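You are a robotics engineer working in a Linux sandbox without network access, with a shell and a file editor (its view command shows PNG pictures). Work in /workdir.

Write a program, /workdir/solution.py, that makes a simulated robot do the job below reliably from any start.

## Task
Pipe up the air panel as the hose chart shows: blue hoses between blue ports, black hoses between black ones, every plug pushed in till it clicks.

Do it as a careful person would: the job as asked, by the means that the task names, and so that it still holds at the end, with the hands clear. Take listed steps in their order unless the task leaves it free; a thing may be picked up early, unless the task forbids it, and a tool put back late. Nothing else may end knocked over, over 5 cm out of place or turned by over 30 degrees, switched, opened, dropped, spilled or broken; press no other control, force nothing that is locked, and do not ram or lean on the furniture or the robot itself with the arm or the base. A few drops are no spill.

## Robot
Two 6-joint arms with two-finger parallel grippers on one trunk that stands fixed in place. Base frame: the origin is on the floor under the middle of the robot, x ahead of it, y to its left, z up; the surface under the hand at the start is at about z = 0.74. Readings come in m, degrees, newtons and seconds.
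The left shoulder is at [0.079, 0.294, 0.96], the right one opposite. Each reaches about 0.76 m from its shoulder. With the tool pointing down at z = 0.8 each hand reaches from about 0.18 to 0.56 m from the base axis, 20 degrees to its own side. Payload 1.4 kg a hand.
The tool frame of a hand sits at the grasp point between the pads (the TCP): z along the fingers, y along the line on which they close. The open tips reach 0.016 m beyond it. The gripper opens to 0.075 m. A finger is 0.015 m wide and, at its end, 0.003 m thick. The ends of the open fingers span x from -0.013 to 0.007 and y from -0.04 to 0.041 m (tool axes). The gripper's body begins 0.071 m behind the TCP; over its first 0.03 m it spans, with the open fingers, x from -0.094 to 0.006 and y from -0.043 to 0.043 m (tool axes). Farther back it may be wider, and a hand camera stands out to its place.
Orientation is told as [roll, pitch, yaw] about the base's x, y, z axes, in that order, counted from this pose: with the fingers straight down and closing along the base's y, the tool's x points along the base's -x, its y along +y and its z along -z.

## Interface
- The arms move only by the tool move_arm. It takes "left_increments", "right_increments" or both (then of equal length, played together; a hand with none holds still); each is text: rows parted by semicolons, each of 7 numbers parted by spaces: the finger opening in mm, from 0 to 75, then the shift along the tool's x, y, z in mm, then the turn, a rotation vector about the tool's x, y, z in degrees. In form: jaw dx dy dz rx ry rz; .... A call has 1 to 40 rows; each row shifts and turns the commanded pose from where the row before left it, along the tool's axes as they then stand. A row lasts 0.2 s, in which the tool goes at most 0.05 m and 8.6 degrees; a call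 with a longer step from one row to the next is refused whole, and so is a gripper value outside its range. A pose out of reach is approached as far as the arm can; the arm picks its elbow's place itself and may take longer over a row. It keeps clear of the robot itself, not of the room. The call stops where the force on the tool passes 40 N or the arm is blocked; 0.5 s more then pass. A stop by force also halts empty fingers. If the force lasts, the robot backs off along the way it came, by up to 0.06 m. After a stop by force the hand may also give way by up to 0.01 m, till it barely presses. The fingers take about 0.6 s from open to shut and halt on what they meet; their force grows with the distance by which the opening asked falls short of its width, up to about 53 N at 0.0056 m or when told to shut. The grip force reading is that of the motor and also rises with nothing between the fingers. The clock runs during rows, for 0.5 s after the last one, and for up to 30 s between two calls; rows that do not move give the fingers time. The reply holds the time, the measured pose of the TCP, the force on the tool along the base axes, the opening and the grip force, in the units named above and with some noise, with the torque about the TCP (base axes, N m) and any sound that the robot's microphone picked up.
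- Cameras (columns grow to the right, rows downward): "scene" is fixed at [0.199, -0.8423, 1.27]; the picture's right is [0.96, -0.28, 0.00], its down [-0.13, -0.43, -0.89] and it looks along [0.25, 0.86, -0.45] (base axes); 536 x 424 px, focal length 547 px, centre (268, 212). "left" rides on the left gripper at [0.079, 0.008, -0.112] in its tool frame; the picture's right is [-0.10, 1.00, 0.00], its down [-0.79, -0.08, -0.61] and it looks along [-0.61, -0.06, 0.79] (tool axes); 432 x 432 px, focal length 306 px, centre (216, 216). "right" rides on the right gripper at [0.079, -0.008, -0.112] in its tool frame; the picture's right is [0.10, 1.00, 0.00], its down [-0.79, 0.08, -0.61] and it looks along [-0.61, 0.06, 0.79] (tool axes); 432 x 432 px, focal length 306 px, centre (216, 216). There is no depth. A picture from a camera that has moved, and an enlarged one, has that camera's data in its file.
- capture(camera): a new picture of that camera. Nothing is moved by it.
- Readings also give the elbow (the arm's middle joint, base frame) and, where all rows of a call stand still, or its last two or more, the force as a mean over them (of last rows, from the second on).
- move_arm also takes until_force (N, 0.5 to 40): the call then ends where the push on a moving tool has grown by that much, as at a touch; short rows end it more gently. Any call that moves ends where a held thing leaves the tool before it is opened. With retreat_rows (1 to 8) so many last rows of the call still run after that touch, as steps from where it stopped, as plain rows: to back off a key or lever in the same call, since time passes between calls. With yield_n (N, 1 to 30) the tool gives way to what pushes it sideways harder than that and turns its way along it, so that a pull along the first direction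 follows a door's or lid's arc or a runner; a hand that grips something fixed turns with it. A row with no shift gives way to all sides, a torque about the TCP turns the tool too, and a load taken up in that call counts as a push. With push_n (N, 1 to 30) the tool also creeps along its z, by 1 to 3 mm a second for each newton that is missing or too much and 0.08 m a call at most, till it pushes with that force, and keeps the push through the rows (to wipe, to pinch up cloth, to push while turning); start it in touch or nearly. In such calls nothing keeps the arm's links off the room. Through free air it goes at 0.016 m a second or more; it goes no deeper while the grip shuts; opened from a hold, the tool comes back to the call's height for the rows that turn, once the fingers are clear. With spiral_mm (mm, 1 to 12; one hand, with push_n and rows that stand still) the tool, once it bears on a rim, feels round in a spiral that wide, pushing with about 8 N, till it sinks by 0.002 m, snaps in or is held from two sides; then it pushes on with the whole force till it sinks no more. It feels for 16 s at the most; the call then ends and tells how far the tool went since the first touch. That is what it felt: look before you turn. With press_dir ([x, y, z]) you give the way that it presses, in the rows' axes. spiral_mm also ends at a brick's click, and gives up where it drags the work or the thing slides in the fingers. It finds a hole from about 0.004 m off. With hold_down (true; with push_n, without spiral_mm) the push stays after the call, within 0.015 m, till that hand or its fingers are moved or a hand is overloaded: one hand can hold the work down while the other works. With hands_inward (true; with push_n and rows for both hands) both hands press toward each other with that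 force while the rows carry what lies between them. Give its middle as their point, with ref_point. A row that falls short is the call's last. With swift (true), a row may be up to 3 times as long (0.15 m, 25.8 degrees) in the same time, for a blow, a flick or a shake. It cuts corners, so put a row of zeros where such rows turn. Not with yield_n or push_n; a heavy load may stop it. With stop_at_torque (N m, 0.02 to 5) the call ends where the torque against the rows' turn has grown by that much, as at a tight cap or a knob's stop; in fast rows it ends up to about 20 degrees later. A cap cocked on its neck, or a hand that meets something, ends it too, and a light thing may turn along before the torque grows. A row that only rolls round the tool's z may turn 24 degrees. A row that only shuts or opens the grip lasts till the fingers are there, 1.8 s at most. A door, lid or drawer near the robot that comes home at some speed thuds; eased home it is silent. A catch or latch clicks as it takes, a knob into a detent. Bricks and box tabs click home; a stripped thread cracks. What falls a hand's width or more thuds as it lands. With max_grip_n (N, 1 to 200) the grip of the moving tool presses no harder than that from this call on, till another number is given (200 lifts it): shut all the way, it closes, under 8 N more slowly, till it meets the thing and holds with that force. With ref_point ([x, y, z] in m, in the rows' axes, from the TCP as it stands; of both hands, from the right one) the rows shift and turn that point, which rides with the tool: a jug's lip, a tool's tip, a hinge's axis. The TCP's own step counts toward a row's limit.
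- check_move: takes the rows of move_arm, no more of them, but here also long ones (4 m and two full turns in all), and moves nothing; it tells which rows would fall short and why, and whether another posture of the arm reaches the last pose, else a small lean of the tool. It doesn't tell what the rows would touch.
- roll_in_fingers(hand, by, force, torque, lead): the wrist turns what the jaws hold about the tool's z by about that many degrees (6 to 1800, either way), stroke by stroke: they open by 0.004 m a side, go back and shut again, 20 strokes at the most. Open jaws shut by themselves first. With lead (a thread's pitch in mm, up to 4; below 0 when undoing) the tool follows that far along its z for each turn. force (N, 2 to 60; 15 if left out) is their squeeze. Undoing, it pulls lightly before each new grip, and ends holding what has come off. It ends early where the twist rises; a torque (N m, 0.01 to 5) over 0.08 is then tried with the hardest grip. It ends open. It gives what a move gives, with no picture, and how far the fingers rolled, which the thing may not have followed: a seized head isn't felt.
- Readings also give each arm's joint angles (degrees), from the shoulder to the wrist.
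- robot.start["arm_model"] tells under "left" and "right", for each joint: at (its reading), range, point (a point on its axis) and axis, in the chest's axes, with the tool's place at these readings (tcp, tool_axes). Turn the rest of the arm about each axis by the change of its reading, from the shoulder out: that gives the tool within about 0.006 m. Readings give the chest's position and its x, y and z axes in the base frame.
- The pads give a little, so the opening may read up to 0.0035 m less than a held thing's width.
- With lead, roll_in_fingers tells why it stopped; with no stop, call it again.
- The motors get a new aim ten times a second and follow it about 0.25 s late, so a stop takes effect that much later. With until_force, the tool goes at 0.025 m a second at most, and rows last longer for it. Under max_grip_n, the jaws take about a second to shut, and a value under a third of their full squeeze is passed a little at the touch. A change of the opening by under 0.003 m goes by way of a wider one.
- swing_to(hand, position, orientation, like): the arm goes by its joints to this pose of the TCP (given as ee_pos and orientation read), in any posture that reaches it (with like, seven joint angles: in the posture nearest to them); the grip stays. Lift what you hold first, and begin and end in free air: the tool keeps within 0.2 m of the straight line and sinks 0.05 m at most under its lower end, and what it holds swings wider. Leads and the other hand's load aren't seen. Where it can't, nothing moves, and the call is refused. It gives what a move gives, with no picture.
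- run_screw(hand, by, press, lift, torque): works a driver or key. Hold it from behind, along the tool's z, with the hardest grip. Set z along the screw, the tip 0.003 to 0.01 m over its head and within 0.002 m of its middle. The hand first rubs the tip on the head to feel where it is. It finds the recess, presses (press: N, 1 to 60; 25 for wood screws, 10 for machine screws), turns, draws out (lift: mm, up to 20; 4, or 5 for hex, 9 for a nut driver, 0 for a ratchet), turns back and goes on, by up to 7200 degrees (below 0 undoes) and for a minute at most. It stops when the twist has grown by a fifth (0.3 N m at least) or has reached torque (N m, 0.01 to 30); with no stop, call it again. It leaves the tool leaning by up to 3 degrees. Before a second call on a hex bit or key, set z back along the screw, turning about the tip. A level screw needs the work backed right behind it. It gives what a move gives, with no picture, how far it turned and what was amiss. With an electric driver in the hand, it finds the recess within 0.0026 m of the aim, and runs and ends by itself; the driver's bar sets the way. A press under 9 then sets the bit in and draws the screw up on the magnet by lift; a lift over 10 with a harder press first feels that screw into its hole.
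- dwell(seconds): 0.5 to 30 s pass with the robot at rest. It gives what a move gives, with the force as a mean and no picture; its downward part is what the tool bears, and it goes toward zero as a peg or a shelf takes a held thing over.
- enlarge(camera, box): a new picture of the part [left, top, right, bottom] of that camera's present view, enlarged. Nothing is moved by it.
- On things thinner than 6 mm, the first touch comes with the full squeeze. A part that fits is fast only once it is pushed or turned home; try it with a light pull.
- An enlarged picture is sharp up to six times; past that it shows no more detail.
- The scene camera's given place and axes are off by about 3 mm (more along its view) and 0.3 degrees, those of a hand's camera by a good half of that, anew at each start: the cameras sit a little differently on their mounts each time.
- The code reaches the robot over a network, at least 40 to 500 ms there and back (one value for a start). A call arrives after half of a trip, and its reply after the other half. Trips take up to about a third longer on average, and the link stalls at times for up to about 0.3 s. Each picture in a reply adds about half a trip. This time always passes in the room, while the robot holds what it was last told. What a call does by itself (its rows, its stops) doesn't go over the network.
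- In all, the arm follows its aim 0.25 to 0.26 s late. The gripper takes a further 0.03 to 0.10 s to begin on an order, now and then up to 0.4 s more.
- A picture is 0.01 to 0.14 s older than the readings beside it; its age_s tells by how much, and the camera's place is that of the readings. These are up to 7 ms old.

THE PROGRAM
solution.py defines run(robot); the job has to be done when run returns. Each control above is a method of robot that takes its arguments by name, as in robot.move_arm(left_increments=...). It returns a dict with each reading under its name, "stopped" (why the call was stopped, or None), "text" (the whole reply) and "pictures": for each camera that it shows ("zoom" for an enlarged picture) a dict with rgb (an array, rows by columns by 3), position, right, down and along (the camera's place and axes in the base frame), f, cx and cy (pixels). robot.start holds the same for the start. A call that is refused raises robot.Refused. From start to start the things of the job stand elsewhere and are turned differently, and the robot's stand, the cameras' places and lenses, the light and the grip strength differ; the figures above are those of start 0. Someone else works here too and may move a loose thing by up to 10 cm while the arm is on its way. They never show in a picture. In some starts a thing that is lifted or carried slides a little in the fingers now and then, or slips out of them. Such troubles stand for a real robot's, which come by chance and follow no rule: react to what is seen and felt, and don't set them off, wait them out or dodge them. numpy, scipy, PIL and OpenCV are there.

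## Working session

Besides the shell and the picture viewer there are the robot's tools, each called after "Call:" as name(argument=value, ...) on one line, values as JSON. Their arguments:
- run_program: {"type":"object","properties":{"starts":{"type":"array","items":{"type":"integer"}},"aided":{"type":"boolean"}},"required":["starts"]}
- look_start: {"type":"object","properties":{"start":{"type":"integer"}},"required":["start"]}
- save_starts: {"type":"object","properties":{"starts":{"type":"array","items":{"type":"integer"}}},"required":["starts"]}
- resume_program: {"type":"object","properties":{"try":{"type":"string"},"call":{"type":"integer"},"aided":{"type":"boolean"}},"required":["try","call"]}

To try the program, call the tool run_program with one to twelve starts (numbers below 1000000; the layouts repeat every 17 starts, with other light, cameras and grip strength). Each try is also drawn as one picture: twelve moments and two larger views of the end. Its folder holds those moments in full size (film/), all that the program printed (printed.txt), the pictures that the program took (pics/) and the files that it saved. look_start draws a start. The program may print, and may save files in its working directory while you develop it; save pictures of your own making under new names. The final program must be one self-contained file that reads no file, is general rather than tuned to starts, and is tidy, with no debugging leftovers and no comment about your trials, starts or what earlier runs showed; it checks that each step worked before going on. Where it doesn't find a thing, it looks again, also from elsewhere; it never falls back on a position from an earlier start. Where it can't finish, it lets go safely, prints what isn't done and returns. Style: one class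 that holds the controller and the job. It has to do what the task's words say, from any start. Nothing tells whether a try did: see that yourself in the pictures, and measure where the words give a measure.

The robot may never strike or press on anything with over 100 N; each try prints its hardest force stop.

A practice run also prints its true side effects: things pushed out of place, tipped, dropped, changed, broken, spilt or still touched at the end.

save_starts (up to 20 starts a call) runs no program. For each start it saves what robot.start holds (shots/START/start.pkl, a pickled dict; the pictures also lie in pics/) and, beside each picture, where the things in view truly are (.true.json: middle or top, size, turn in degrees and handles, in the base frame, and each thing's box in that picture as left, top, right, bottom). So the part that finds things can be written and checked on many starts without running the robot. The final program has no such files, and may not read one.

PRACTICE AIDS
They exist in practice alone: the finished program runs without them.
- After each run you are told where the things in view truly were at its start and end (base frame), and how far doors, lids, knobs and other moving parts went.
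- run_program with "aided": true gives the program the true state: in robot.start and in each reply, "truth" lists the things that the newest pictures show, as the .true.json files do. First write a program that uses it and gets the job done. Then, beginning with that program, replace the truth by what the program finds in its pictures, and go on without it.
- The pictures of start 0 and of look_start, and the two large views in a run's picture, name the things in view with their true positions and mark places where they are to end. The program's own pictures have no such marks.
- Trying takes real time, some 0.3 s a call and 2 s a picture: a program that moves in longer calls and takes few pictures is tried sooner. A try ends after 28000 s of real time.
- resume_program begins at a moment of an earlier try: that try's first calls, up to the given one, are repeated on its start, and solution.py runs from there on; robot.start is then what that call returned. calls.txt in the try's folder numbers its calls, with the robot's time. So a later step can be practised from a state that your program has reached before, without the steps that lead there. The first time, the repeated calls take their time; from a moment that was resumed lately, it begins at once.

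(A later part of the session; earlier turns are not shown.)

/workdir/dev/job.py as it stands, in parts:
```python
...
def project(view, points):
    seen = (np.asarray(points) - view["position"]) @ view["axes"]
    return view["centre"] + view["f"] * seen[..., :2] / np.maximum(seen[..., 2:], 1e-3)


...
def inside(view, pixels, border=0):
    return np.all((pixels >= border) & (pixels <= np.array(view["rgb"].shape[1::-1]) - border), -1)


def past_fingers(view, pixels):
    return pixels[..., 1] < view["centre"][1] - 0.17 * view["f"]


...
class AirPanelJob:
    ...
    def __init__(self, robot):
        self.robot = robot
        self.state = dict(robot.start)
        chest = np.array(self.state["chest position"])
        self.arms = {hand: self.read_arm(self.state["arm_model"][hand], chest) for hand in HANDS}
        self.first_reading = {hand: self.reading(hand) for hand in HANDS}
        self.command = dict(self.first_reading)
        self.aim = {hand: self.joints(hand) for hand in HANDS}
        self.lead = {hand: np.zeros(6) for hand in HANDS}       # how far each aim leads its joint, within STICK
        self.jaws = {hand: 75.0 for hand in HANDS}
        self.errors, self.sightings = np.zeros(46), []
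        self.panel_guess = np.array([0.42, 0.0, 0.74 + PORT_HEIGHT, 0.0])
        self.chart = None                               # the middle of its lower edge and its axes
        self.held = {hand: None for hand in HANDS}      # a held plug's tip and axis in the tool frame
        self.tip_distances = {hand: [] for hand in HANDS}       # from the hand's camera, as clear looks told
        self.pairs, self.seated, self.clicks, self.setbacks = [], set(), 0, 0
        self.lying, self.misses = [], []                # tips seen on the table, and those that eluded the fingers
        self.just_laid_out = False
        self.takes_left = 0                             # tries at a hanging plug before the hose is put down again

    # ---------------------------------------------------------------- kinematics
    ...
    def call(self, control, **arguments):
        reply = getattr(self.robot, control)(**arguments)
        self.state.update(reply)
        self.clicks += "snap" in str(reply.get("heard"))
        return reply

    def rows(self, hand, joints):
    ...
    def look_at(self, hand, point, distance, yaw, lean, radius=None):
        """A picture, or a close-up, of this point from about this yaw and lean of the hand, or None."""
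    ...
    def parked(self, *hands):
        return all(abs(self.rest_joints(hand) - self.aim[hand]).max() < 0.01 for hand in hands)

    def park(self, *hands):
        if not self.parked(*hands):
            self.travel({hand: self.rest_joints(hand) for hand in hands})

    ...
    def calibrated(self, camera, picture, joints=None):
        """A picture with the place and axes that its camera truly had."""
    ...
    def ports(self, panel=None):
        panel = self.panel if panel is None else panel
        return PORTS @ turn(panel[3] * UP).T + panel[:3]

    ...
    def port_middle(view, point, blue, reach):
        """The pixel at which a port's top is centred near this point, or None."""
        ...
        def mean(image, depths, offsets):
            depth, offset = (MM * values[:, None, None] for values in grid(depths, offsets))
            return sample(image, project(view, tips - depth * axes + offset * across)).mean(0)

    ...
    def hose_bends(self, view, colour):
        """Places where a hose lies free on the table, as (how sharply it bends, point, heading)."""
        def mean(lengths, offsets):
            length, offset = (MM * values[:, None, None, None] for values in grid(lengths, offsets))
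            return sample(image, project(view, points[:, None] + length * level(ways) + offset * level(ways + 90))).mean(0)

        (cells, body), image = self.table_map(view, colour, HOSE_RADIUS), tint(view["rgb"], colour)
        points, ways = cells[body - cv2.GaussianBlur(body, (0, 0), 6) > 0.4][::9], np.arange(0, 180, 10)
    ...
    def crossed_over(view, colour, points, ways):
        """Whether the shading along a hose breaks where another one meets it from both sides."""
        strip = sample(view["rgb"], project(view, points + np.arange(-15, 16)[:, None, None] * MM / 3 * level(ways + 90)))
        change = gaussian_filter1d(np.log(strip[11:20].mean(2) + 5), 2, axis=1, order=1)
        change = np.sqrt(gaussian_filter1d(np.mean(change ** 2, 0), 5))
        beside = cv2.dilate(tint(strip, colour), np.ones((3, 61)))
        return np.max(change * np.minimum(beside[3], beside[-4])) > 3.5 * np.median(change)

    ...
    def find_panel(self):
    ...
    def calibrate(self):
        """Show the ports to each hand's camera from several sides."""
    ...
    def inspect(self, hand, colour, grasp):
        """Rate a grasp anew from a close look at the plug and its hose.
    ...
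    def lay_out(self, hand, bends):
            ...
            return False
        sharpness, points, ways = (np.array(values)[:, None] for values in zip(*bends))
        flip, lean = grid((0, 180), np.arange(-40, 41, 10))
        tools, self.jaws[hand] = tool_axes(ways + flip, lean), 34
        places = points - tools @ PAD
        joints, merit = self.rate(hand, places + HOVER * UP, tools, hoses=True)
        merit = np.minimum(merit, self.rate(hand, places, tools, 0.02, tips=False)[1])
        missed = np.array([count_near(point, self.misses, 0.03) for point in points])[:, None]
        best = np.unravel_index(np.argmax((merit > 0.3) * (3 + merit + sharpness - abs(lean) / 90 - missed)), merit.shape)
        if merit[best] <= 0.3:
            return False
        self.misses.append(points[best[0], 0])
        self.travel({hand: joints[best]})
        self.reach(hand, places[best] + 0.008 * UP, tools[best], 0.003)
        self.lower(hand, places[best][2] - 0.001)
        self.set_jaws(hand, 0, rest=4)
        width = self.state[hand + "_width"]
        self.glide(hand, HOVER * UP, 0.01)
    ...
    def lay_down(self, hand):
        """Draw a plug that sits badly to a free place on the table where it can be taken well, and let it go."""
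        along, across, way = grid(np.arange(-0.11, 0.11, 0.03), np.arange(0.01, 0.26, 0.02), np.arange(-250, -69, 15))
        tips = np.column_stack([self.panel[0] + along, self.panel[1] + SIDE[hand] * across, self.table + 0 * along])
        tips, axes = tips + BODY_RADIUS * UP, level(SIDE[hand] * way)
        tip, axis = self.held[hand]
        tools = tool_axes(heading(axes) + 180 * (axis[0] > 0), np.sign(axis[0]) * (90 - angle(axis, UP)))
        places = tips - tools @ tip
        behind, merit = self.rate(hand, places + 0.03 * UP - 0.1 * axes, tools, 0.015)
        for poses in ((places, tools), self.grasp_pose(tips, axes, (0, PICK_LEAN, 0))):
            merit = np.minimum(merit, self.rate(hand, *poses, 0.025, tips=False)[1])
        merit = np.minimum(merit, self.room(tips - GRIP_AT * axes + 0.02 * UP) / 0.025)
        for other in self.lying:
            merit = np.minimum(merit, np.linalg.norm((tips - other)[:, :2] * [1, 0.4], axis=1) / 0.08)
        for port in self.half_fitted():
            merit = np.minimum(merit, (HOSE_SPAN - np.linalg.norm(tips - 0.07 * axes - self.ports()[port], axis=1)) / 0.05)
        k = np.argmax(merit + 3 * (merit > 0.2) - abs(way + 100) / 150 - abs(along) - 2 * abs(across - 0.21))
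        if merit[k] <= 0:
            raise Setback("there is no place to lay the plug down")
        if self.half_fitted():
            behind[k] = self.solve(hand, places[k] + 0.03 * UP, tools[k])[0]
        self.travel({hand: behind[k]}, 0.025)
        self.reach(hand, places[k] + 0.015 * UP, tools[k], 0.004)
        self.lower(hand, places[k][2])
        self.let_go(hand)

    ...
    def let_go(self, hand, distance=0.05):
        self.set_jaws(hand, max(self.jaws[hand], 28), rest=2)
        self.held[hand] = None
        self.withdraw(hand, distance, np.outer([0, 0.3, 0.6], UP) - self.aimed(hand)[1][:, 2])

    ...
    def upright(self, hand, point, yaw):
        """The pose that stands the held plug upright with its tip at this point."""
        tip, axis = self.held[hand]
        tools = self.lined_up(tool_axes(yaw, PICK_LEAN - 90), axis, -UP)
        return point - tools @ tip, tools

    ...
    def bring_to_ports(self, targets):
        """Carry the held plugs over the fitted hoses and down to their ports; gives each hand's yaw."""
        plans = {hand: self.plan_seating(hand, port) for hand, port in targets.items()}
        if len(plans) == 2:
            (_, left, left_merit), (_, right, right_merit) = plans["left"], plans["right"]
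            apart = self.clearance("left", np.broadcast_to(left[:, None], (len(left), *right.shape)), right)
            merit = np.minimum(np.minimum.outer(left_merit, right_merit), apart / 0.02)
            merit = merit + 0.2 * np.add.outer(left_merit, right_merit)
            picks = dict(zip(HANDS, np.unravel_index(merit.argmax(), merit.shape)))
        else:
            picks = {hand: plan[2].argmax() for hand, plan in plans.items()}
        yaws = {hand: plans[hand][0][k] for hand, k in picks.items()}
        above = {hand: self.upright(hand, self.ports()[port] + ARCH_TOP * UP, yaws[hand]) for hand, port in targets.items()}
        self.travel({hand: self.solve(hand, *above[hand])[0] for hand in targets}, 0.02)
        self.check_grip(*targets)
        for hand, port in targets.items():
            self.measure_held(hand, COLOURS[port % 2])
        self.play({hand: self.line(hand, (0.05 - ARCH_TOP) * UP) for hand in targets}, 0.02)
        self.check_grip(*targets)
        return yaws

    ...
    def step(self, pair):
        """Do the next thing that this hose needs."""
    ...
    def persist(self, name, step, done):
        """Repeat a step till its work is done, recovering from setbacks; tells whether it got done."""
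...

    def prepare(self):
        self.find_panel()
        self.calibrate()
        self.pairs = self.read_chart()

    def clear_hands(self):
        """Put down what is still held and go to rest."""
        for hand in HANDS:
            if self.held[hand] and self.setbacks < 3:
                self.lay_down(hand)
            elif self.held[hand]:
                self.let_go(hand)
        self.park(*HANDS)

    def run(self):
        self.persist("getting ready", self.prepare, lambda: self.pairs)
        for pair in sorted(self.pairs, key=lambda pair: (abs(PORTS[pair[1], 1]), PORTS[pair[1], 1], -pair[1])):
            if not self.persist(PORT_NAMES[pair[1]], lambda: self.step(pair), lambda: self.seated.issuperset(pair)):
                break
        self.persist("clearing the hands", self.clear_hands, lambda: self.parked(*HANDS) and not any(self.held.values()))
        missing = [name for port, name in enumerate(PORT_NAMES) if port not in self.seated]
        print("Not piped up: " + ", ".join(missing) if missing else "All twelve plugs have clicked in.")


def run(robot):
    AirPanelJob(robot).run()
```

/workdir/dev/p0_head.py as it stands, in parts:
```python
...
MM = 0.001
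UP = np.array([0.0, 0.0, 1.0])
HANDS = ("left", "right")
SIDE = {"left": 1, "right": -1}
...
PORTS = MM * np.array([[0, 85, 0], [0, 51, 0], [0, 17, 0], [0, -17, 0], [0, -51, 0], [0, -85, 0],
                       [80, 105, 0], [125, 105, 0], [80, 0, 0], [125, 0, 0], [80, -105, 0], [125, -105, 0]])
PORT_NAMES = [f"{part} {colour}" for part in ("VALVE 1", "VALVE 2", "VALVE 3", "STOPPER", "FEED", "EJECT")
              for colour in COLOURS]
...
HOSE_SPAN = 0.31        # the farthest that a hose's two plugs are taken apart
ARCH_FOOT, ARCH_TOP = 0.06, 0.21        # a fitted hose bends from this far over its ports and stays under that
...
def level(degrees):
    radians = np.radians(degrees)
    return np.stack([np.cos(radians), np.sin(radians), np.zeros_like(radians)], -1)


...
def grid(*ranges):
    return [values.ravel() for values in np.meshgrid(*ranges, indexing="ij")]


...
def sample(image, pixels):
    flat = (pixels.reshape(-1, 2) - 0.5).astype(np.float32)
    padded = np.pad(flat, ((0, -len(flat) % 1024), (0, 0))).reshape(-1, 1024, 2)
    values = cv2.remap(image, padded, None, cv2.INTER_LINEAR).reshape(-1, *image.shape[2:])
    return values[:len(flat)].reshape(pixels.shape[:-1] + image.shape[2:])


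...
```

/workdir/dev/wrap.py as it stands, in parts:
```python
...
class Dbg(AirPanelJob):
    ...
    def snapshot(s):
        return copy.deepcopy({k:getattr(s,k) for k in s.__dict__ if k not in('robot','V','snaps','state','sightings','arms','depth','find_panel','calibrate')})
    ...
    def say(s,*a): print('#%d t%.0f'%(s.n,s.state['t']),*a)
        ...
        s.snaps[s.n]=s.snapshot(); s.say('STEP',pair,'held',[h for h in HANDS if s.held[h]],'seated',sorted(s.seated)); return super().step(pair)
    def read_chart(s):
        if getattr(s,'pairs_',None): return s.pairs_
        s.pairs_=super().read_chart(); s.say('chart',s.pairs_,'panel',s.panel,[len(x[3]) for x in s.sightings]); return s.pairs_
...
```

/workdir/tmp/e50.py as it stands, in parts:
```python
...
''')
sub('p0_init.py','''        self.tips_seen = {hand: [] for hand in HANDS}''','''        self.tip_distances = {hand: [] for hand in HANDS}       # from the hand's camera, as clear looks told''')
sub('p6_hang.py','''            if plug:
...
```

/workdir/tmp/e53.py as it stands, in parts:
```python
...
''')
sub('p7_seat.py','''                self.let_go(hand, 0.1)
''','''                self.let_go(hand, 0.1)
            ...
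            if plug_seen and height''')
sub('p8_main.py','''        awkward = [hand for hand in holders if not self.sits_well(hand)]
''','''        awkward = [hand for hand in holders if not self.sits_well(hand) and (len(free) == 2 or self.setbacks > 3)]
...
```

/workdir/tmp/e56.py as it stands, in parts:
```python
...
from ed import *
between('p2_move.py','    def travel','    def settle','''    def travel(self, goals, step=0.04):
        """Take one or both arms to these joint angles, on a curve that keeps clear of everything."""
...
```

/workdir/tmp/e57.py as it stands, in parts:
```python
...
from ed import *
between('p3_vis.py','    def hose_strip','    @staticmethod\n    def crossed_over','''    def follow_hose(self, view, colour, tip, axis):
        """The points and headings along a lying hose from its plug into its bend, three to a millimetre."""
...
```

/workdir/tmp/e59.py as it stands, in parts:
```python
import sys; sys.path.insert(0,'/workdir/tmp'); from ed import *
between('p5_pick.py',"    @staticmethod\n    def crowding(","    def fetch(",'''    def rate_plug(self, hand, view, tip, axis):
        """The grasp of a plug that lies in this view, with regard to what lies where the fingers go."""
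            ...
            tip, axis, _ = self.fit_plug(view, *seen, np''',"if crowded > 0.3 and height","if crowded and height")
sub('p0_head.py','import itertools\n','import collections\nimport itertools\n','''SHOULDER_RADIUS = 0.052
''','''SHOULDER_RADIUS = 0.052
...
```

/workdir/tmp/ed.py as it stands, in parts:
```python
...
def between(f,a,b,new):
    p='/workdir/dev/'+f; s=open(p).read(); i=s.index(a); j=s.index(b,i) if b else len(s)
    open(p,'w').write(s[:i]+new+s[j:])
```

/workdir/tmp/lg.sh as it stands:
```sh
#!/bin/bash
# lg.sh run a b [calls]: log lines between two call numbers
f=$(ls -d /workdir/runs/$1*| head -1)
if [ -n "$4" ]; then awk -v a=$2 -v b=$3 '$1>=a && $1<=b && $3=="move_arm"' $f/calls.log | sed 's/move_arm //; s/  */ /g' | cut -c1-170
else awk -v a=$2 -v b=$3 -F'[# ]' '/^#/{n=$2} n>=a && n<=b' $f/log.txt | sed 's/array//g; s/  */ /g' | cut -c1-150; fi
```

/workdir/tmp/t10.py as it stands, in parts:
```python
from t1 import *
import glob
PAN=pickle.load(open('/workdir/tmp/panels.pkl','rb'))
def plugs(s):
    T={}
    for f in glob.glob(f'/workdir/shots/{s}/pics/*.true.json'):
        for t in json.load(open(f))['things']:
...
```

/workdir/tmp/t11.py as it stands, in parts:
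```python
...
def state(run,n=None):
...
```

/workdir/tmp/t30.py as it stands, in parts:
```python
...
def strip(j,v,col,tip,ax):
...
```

View /workdir/tmp/a.png

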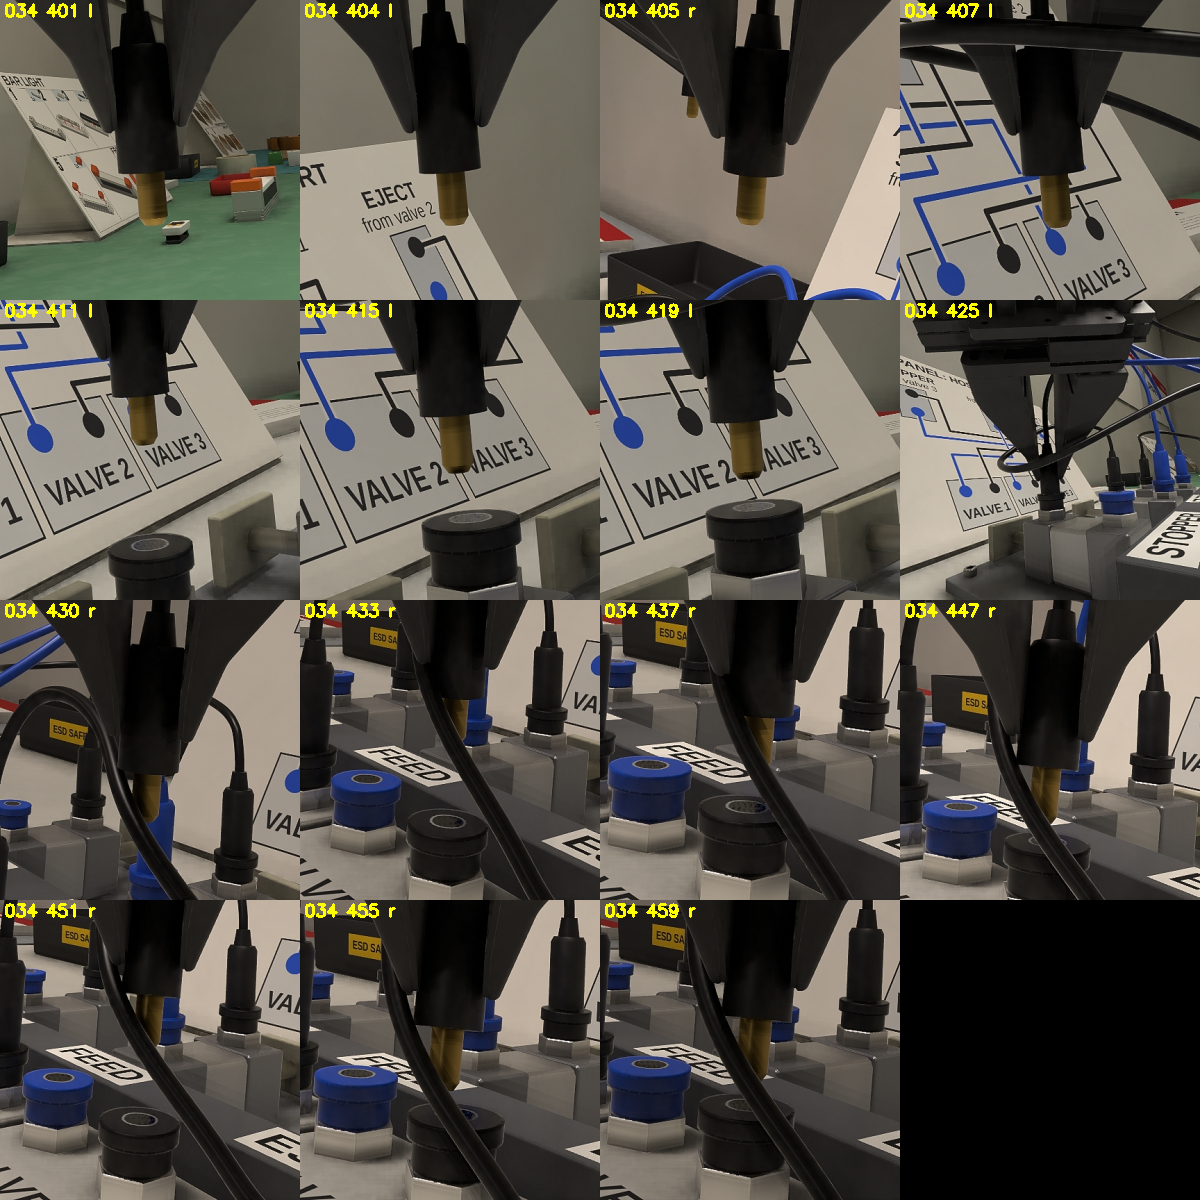

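```bash
cd /workdir && tmp/lg.sh 034 437 468 c; grep "^46[6-9] \|^470 " runs/034_start193/text.log | cut -c1-700; grep -A14 "^46[0-9]" runs/034_start193/full.log | grep -v "^left" | cut -c1-300 | tail -24
```

```text
438 689.0 | r [ 0.333 -0.108 0.829] lag [-1. 2.7 3.8] F [-1.5, -1.6, 7.7] w 11.4 
439 690.8 | r [ 0.333 -0.111 0.829] lag [ 9.2 9.7 13.7] F [2.3, 3.2, 2.6] w 11.4 
440 692.4 | r [ 0.331 -0.112 0.828] lag [15.8 14.1 20.8] F [1.7, 1.8, 5.3] w 11.4 
441 693.9 | r [ 0.329 -0.113 0.826] lag [21.2 17.9 28.3] F [1.0, 2.0, 9.1] w 11.3 
442 695.3 | r [ 0.327 -0.113 0.823] lag [24.6 21.9 31.9] F [-7.4, -4.4, 18.4] w 11.4 
443 696.6 | r [ 0.33 -0.111 0.821] lag [29.7 26.5 38.9] F [-7.3, -2.7, 21.2] w 11.3 
444 698.0 | r [ 0.33 -0.11 0.82] lag [35.2 32.7 43.3] F [-3.8, -2.3, 22.0] w 11.4 
445 700.5 | r [ 0.337 -0.106 0.828] lag [ 4.8 6.4 11.5] F [-6.1, -4.5, 6.5] w 11.4 
446 702.5 | r [ 0.329 -0.113 0.835] lag [-1. 0.9 1. ] F [-0.3, 0.2, -4.6] w 11.4 
448 703.8 | r [ 0.331 -0.115 0.847] lag [-0.8 1. 1.6] F [0.9, 0.3, -5.1] w 11.4 
449 704.7 | r [ 0.329 -0.114 0.846] lag [ 1. -0.7 2.2] F [-2.7, -1.2, 1.3] w 11.4 
450 705.7 | r [ 0.328 -0.113 0.848] lag [-2.3 -1.3 -0.4] F [4.8, 1.2, -3.4] w 11.4 
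452 706.9 | r [ 0.328 -0.112 0.834] lag [-3.5 0.2 0. ] F [-0.5, -1.8, 3.9] w 11.4 
453 707.9 | r [ 0.329 -0.111 0.838] lag [-3.6 0.6 -0.5] F [1.0, -0.9, -4.0] w 11.4 
454 708.8 | r [ 0.328 -0.111 0.835] lag [-2.8 -0.5 -0.1] F [-1.0, 1.6, 4.7] w 11.4 
456 710.0 | r [ 0.331 -0.112 0.838] lag [-1. 0.7 1.4] F [1.3, 1.9, -6.8] w 11.4 
457 711.0 | r [ 0.329 -0.113 0.834] lag [-2.4 2.1 1.4] F [-0.2, -0.7, 1.5] w 11.4 
458 711.9 | r [ 0.33 -0.114 0.836] lag [-1.4 -1. -0.5] F [0.5, 1.4, -5.2] w 11.4 
460 713.9 | r [ 0.333 -0.11 0.828] lag [0.4 2.8 5. ] F [-0.3, 0.3, 3.6] w 11.4 
461 715.6 | r [ 0.331 -0.112 0.828] lag [ 9.4 11.4 15.1] F [5.1, 7.1, -3.2] w 11.4 
462 717.2 | r [ 0.328 -0.114 0.827] lag [14.1 15.6 22.5] F [3.5, 3.5, -0.1] w 11.4 
463 718.5 | r [ 0.327 -0.115 0.823] lag [18.7 18.9 26.6] F [0.6, 5.1, 6.3] w 11.4 
464 720.1 | r [ 0.327 -0.115 0.817] lag [19.2 20.3 28.1] F [0.3, 2.7, 11.3] w 11.4 
465 721.6 | r [ 0.326 -0.114 0.81 ] lag [21.4 24.5 32.3] F [-12.7, -9.8, 30.9] w 11.4 snap
466 723.6 | r [ 0.33 -0.111 0.817] lag [ 4.6 5.7 11.3] F [-8.2, -8.4, 14.1] w 11.4 
468 725.9 | r [ 0.33 -0.111 0.818] lag [ 4.9 5.7 12.6] F [-0.5, -0.9, 0.2] w 27.7 
466 {"right joints allow a turn about the tool's z of": '[130.0, -110.0]'}
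468 {'left_mean force': '[-0.1, -0.14, -0.35]', 'right_mean force': '[-0.25, -0.71, 0.57]', 'right hand out of reach, approached as far as the arm can': "row 1 (row 1: the arm can't take that pose from this posture; short by 0.0 m and 3.0 degrees)", "right joints allow a turn about the tool's z of": '[130.0, -110.0]'}
469 {'left_mean force': '[-0.35, -0.17, -0.32]', 'right_mean force': '[-0.49, 1.1, 3.92]', "right joints allow a turn about the tool's z of": '[130.0, -110.0]'}
470 {"right joints allow a turn about the tool's z of": '[30.0, -60.0]'}
--
463 t: 718.5
right_ee_pos: [0.3337, -0.1132, 0.8333]
right_orientation: [-2.4, -55.7, 50.0]
right_ft_force: [0.6, 5.1, 6.3]
right_torque: [0.16, -0.08, -0.01]
right_width: 0.0114
right_grip_force: 50.1
--
464 t: 720.1
right_ee_pos: [0.3338, -0.1128, 0.8275]
right_orientation: [-2.3, -55.3, 49.9]
right_ft_force: [0.3, 2.7, 11.3]
right_torque: [0.17, 0.03, 0.03]
right_width: 0.0114
right_grip_force: 50.7
--
465 t: 721.6
right_ee_pos: [0.3325, -0.1117, 0.8205]
right_orientation: [-1.4, -55.1, 49.5]
right_ft_force: [-12.7, -9.8, 30.9]
right_torque: [0.06, 0.03, 0.02]
right_width: 0.0114
right_grip_force: 49.5
```

```bash
cd /workdir && cat > tmp/t55.py <<'E'
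import glob,re,sys,numpy as np
o=[]
for d in sorted(sum((glob.glob('/workdir/runs/%s_*'%a) for a in sys.argv[1:]),[])):
    L=[l for l in open(d+'/calls.log') if 'move_arm' in l]
    for i,l in enumerate(L):
        if l.strip().endswith('snap'):
            v=[]
            for m in L[i:i+3]:
                g=re.search(r'\[(.*?)\] lag \[(.*?)\] F \[(.*?)\]',m); v.append([float(g[1].split()[2])*1000,float(g[2].split()[2]),float(g[3].split(',')[2])])
            o.append(np.ravel(v))
o=np.array(o); np.set_printoptions(precision=1,suppress=True)
print(len(o)); print('snap z lag F | relax z lag F | open z lag F'); print(np.percentile(o,[0,5,50,95,100],axis=0)); print(np.percentile(o[:,6]-o[:,3],[0,5,50,95,100]))
E
python3 tmp/t55.py 033 035
```

```text
144
snap z lag F | relax z lag F | open z lag F
[[808.   12.3   8.2 812.   -0.9  -2.7 808.   -2.1  -1.1]
 [811.   16.2   9.8 814.    0.1   4.1 811.   -1.1  -0.6]
 [813.   25.3  14.2 816.    3.5   8.1 816.    2.5   2.2]
 [817.   35.   22.7 819.    7.2  12.3 819.    6.3   3.9]
 [819.   57.2  25.1 821.    9.5  14.4 820.    9.2   4.8]]
[-5.  -3.8 -1.   2.   2. ]
```

```bash
cd /workdir && cat dev/p4_chart.py; grep -h "!!" runs/*/log.txt | sed 's/.*!! //' | sed 's/[0-9.]\+//g' | awk '{print $NF}' | sort | uniq -c | sort -rn | head; grep -l " pop$" runs/*/log.txt
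```

```text
    # ---------------------------------------------------------------- getting ready

    def find_panel(self):
        for camera in ("scene", *HANDS, "scene"):
            view = self.capture(camera) if camera == "scene" else self.look_at(camera, self.panel[:3], 0.4, 0, 0)
            pose, score = self.search_panel(view, 0.22, 0.004) if view else (None, 0)
            if score > 0.6:
                self.panel_guess = pose
                return
            self.park(*HANDS)
        raise Setback("the panel isn't to be seen")

    def calibrate(self):
        """Show the ports to each hand's camera from several sides."""
        middle = self.ports().mean(0)
        self.sight_ports(self.close_up("scene", middle, 0.13))
        self.park(*HANDS)
        for hand in HANDS:
            sighted = 0
            for yaw, lean in ((100, 30), (45, 10), (-30, 25), (-75, -20), (-25, -25), (10, -10), (-50, 0), (70, 20)):
                view = self.look_at(hand, middle, 0.25, yaw * SIDE[hand], lean)
                sighted += bool(view and self.sight_ports(view))
                if sighted == 5:
                    break
            self.park(hand)
            if sighted < 3:
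                raise Setback(f"the {hand} camera doesn't make out the ports")

    def find_chart(self, view):
        """Note where the chart stands; gives it flattened, a millimetre a pixel, or None."""
        pixel = view["f"] / np.linalg.norm(self.panel[:3] + [0.3, 0, 0.05] - view["position"])
        disc = cv2.getStructuringElement(cv2.MORPH_ELLIPSE, (int(0.011 * pixel) | 1,) * 2)
        dots = [cv2.morphologyEx(tint(view["rgb"], colour), cv2.MORPH_OPEN, disc) for colour in COLOURS]
        dots = [cv2.GaussianBlur(image, (0, 0), 0.004 * pixel) - cv2.GaussianBlur(image, (0, 0), 0.02 * pixel)
                for image in dots]
        x, y = grid(np.arange(0.12, 0.4, 0.004), np.arange(-0.14, 0.14, 0.004))
        feet, best = np.column_stack([self.panel[0] + x, self.panel[1] + y, self.table + 0 * x]), (-1,)
        for axes in (chart_axes(yaw) for yaw in np.radians(np.arange(-14, 15, 2))):
            pixels = project(view, feet[:, None] + CHART_DOTS @ axes[:, :2].T)
            score = np.mean([sample(dots[k], pixels[:, k::2]).mean(1) for k in (0, 1)], 0)
            k = np.argmax(score)
            best = max(best, (score[k], feet[k], axes, pixels[k]), key=lambda entry: entry[0])
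        score, foot, axes, pixels = best
        around = np.column_stack(grid(*[np.linspace(-0.014, 0.014, 15) * pixel] * 2))
        for _ in range(3):
            weights = np.array([np.maximum(sample(dots[k % 2], pixels[k] + around), 0) ** 2 + 1e-9 for k in range(12)])
            pixels = pixels + weights @ around / weights.sum(1, keepdims=True)
        mapping, agree = cv2.findHomography(CHART_DOTS, pixels, cv2.RANSAC, 0.003 * pixel)
        if score < 0.25 or mapping is None or agree.sum() < 9:
            return None
        self.chart = foot, axes
        flat = MM * np.stack(np.meshgrid(np.arange(-200, 200) + 0.5, np.arange(260) + 0.5), -1)
        return sample(view["rgb"], cv2.perspectiveTransform(flat, mapping))

    @staticmethod
    def trace_line(ink, cylinder, valve):
        """How surely a line runs from a cylinder's dot down, across and down again to a valve's dot."""
        def inked(points):
            return sample(ink, points / MM + [200, 0]).mean(0)

        start, end = CHART_DOTS[cylinder] - [CHART_JOG * (cylinder % 2), 0], CHART_DOTS[valve]
        heights = np.arange(end[1] + 0.02, CHART_DOTS[6, 1] - 0.018, MM)
        first, second = (np.column_stack([np.full(len(heights), dot[0]), heights]) for dot in (start, end))
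        legs = [inked(np.linspace(a, b, 30)) for a, b in ((start - [0, 0.012] + 0 * first, first), (first, second),
                                                          (second, end + [0, 0.012] + 0 * first))]
        onward, down = np.array([np.sign(end[0] - start[0]), 0]), np.array([0, -1])
        beyond = [inked(corner + np.outer(np.linspace(0.006, 0.02, 8), way)[:, None])
                  for corner, way in ((first, down), (first, -onward), (second, onward), (second, -down))]
        return np.max(np.sqrt(np.prod(legs, 0)) - 0.3 * np.sum(beyond, 0))

    def pairs_on(self, flat):
        """The pairs of ports whose lines can be followed without doubt on the flattened chart."""
        dark = 1 - flat / (cv2.morphologyEx(flat, cv2.MORPH_CLOSE, np.ones((11, 11))) + 1)
        line = np.clip(cv2.GaussianBlur(dark[..., 0], (0, 0), 1) / 0.15 - 0.6, 0, 1)
        dark = cv2.GaussianBlur(dark, (0, 0), 2.5)
        black = np.clip(6 * dark[..., 2] / (dark[..., 0] + 0.01) - 3.9, 0, 1)
        pairs = []
        for k, ink in enumerate((line * (1 - black), line * black)):
            lines = np.array([[self.trace_line(ink, 6 + 2 * cylinder + k, 2 * valve + k) for valve in range(3)]
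                              for cylinder in range(3)])
            orders = sorted((lines[range(3), order].mean(), order) for order in itertools.permutations(range(3)))
            if orders[-1][0] > max(0.5, orders[-2][0] + 0.1):
                pairs += [(2 * valve + k, 6 + 2 * cylinder + k) for cylinder, valve in enumerate(orders[-1][1])]
        return pairs

    def read_chart(self):
        for yaw, lean, hand in itertools.product((-15, -40), (-45, -30), HANDS):
            foot, axes = self.chart or self.likely_chart()
            view = self.look_at(hand, foot + 0.17 * axes[:, 1], 0.42, yaw * SIDE[hand], lean)
            flat = self.find_chart(view) if view else None
            pairs = [] if flat is None else self.pairs_on(flat)
            self.park(hand)
            if len(pairs) == 6:
                return pairs
        raise Setback("the chart can't be read")

    def likely_chart(self):
        return np.r_[self.panel[:2] + [0.22, 0], self.table], chart_axes(0.0)
    576 snap
     16 None
      6 thud
      1 pop
runs/018_start2/log.txt
```

```bash
cd /workdir
cat > tmp/lint.py <<'E'
import re,ast,sys
s=open('/workdir/dev/job.py').read(); t=ast.parse(s)
names=[n.name for n in ast.walk(t) if isinstance(n,ast.FunctionDef)]+[x.id for n in t.body if isinstance(n,ast.Assign) for tg in n.targets for x in ast.walk(tg) if isinstance(x,ast.Name)]
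print('unused',[n for n in names if len(re.findall(r'\b'+n+r'\b',s))<2])
print('attrs',[a for a in set(re.findall(r'self\.(\w+)',s)) if len(re.findall(r'\b'+a+r'\b',s))<2])
print('long',[(i+1,len(l)) for i,l in enumerate(s.split('\n')) if len(l)>120])
for f in ast.walk(t):
    if isinstance(f,ast.FunctionDef):
        st={n.id for n in ast.walk(f) if isinstance(n,ast.Name) and isinstance(n.ctx,ast.Store)}|{a.arg for a in f.args.args}
        ld={n.id for n in ast.walk(f) if isinstance(n,ast.Name) and isinstance(n.ctx,ast.Load)}
        if st-ld-{'_','self'}: print(f.name,st-ld)
print([i+1 for i,l in enumerate(s.split('\n')) if l.rstrip()!=l], len(re.findall(r'\n\n\n    ',s)))
E
python3 tmp/lint.py; cat dev/build.py
cat > tmp/t56.py <<'E'
from t11 import *
import sys,re
fp=tp=ns=ne=0
for d in sorted(sum((glob.glob('/workdir/runs/%s_*'%a) for a in sys.argv[1:]),[])):
    run=d.split('/')[-1]; j,rec=state(run); S=sorted(rec['snaps'])
    for n,c,p,q,T in rec['V']:
        if c=='scene' or p['f']>400 or n<S[0]: continue
        v=j.calibrated(c,p,q)
        if v['axes'][2,2]>-.7 or v['position'][2]<.93: continue
        seated=rec['snaps'][max(s for s in S if s<=n)]['seated']
        for k,pt in enumerate(j.ports()):
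            px=project(v,pt)
            if not(inside(v,px,15) and past_fingers(v,px)): continue
            e=j.port_middle(v,pt,k%2==0,.004) is not None
            if k in seated:
                ns+=1; fp+=e
                if e: print(run,n,k)
            else: ne+=1; tp+=e
print('seated',ns,'judged empty',fp,'empty',ne,'judged empty',tp)
E
cd tmp && python3 t56.py 033 035 | tail
```

```text
unused ['__init__']
attrs []
long [(794, 123), (829, 122), (1072, 122), (1171, 123), (1341, 124), (1470, 121)]
[] 2
import glob
s=''.join(open(f).read() for f in sorted(glob.glob('/workdir/dev/p[0-9]*.py')))
open('/workdir/dev/job.py','w').write(s)
seated 60 judged empty 0 empty 41 judged empty 36
```

```bash
cd /workdir && cat > tmp/e60.py <<'E'
import sys; sys.path.insert(0,'/workdir/tmp'); from ed import *
between('p8_main.py',"    def prepare(self):","def run(robot)",'''    def prepare(self):
        """Find the panel and learn the hoses from the chart, to be fitted from the middle outward."""
        self.find_panel()
        self.calibrate()
        self.pairs = sorted(self.read_chart(), key=lambda pair: (abs(PORTS[pair[1], 1]), PORTS[pair[1], 1], -pair[1]))

    def check_ports(self):
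        """Look the panel over from four sides, and strike off the ports whose mouths show."""
        ports, mouths = self.ports(), []
        for hand in HANDS:
            for yaw in (-15, -65):
                view = self.look_at(hand, ports.mean(0), 0.38, yaw * SIDE[hand], -10, radius=0.14)
                mouths += [port for port in self.seated
                           if view and self.port_middle(view, ports[port], port % 2 == 0, 0.006) is not None]
            self.park(hand)
        self.seated -= {port for port in mouths if mouths.count(port) > 1}
        self.in_doubt = False

    def fit_hoses(self):
        """Fit one hose after another, with a few turns to spare for plugs that come out again."""
        for _ in range(len(self.pairs) + 3):
            to_fit = [pair for pair in self.pairs if not self.seated.issuperset(pair)]
            if not to_fit:
                return
            pair = to_fit[0]
            if not self.persist(PORT_NAMES[pair[1]], lambda: self.step(pair), lambda: self.seated.issuperset(pair)):
                return
            self.in_doubt |= len(to_fit) == 1
            self.persist("checking the panel", self.check_ports, lambda: not self.in_doubt)

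    def clear_hands(self):
        """Put down what is still held and go to rest."""
        for hand in filter(self.held.get, HANDS):
            if self.setbacks < 3:
                self.lay_down(hand)
            else:
                self.let_go(hand)
        self.park(*HANDS)

    def hands_clear(self):
        return self.parked(*HANDS) and not any(self.held.values())

    def run(self):
        self.persist("getting ready", self.prepare, lambda: self.pairs)
        self.fit_hoses()
        self.persist("clearing the hands", self.clear_hands, self.hands_clear)
        missing = [name for port, name in enumerate(PORT_NAMES) if port not in self.seated]
        print("Not piped up: " + ", ".join(missing) if missing else "All twelve plugs have clicked in.")


''')
sub('p2_move.py','''        self.clicks += "snap" in str(reply.get("heard"))
''','''        self.clicks += "snap" in str(reply.get("heard"))
        self.in_doubt |= "pop" in str(reply.get("heard"))
''')
sub('p0_init.py','''        self.just_laid_out = False
''','''        self.just_laid_out = False
        self.in_doubt = False                           # whether the seated plugs need looking over
''')
sub('p3_vis.py','''        def mean(lengths, offsets):
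            length, offset = (MM * values[:, None, None, None] for values in grid(lengths, offsets))
            return sample(image, project(view, points[:, None] + length * level(ways) + offset * level(ways + 90))).mean(0)
''','''        def mean(lengths, offsets):
            length, offset = (MM * values[:, None, None, None] for values in grid(lengths, offsets))
            places = points[:, None] + length * level(ways) + offset * level(ways + 90)
            return sample(image, project(view, places)).mean(0)
''','''        strip = sample(view["rgb"], project(view, points + np.arange(-15, 16)[:, None, None] * MM / 3 * level(ways + 90)))
''','''        offsets = np.arange(-15, 16)[:, None, None] * MM / 3
        strip = sample(view["rgb"], project(view, points + offsets * level(ways + 90)))
''')
sub('p5_pick.py','''        best = np.unravel_index(np.argmax((merit > 0.3) * (3 + merit + sharpness - abs(lean) / 90 - missed)), merit.shape)
''','''        preference = (merit > 0.3) * (3 + merit + sharpness - abs(lean) / 90 - missed)
        best = np.unravel_index(preference.argmax(), merit.shape)
''','''            merit = np.minimum(merit, (HOSE_SPAN - np.linalg.norm(tips - 0.07 * axes - self.ports()[port], axis=1)) / 0.05)
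''','''            slack = HOSE_SPAN - np.linalg.norm(tips - 0.07 * axes - self.ports()[port], axis=1)
            merit = np.minimum(merit, slack / 0.05)
''')
sub('p7_seat.py','''        above = {hand: self.upright(hand, self.ports()[port] + ARCH_TOP * UP, yaws[hand]) for hand, port in targets.items()}
''','''        above = {hand: self.upright(hand, self.ports()[targets[hand]] + ARCH_TOP * UP, yaws[hand]) for hand in targets}
''')
sub('wrap.py',"    def read_chart(s):",'''    def check_ports(s):
        a=set(s.seated); s.snaps[s.n]=s.snapshot(); n=s.n; s.mouths=[]; super().check_ports(); s.say(' CHECK from',n,'struck',a-s.seated,'mouths',s.mouths); s.mouths=None
    def port_middle(s,view,point,blue,reach):
        r=super().port_middle(view,point,blue,reach)
        if r is not None and getattr(s,'mouths',None) is not None: s.mouths.append((s.n,point.round(3)))
        return r
    def read_chart(s):''')
import glob,re
for f in sorted(glob.glob('/workdir/dev/p[0-9]*.py')):
    s=open(f).read()
    if not f.endswith('p8_main.py') and not f.endswith('p0_head.py'): s=s.rstrip('\n')+'\n'
    open(f,'w').write(s)
E
python3 tmp/e60.py && python3 dev/build.py && python3 tmp/lint.py; grep -n -B2 -A2 "^    # ----" dev/job.py | grep -c "^[0-9]*-$"; grep -n -A1 "^class Air" dev/job.py; sed -i 's/LOOSE\\|/LOOSE\\|CHECK.*array\\|/' tmp/sum.sh; cp tmp/stub.py solution.py
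```

```text
unused ['__init__']
attrs []
long []
[] 0
20
188:class AirPanelJob:
189-    # Where the calibrated errors lie in self.errors, after the four of the panel's pose.  An arm has
```

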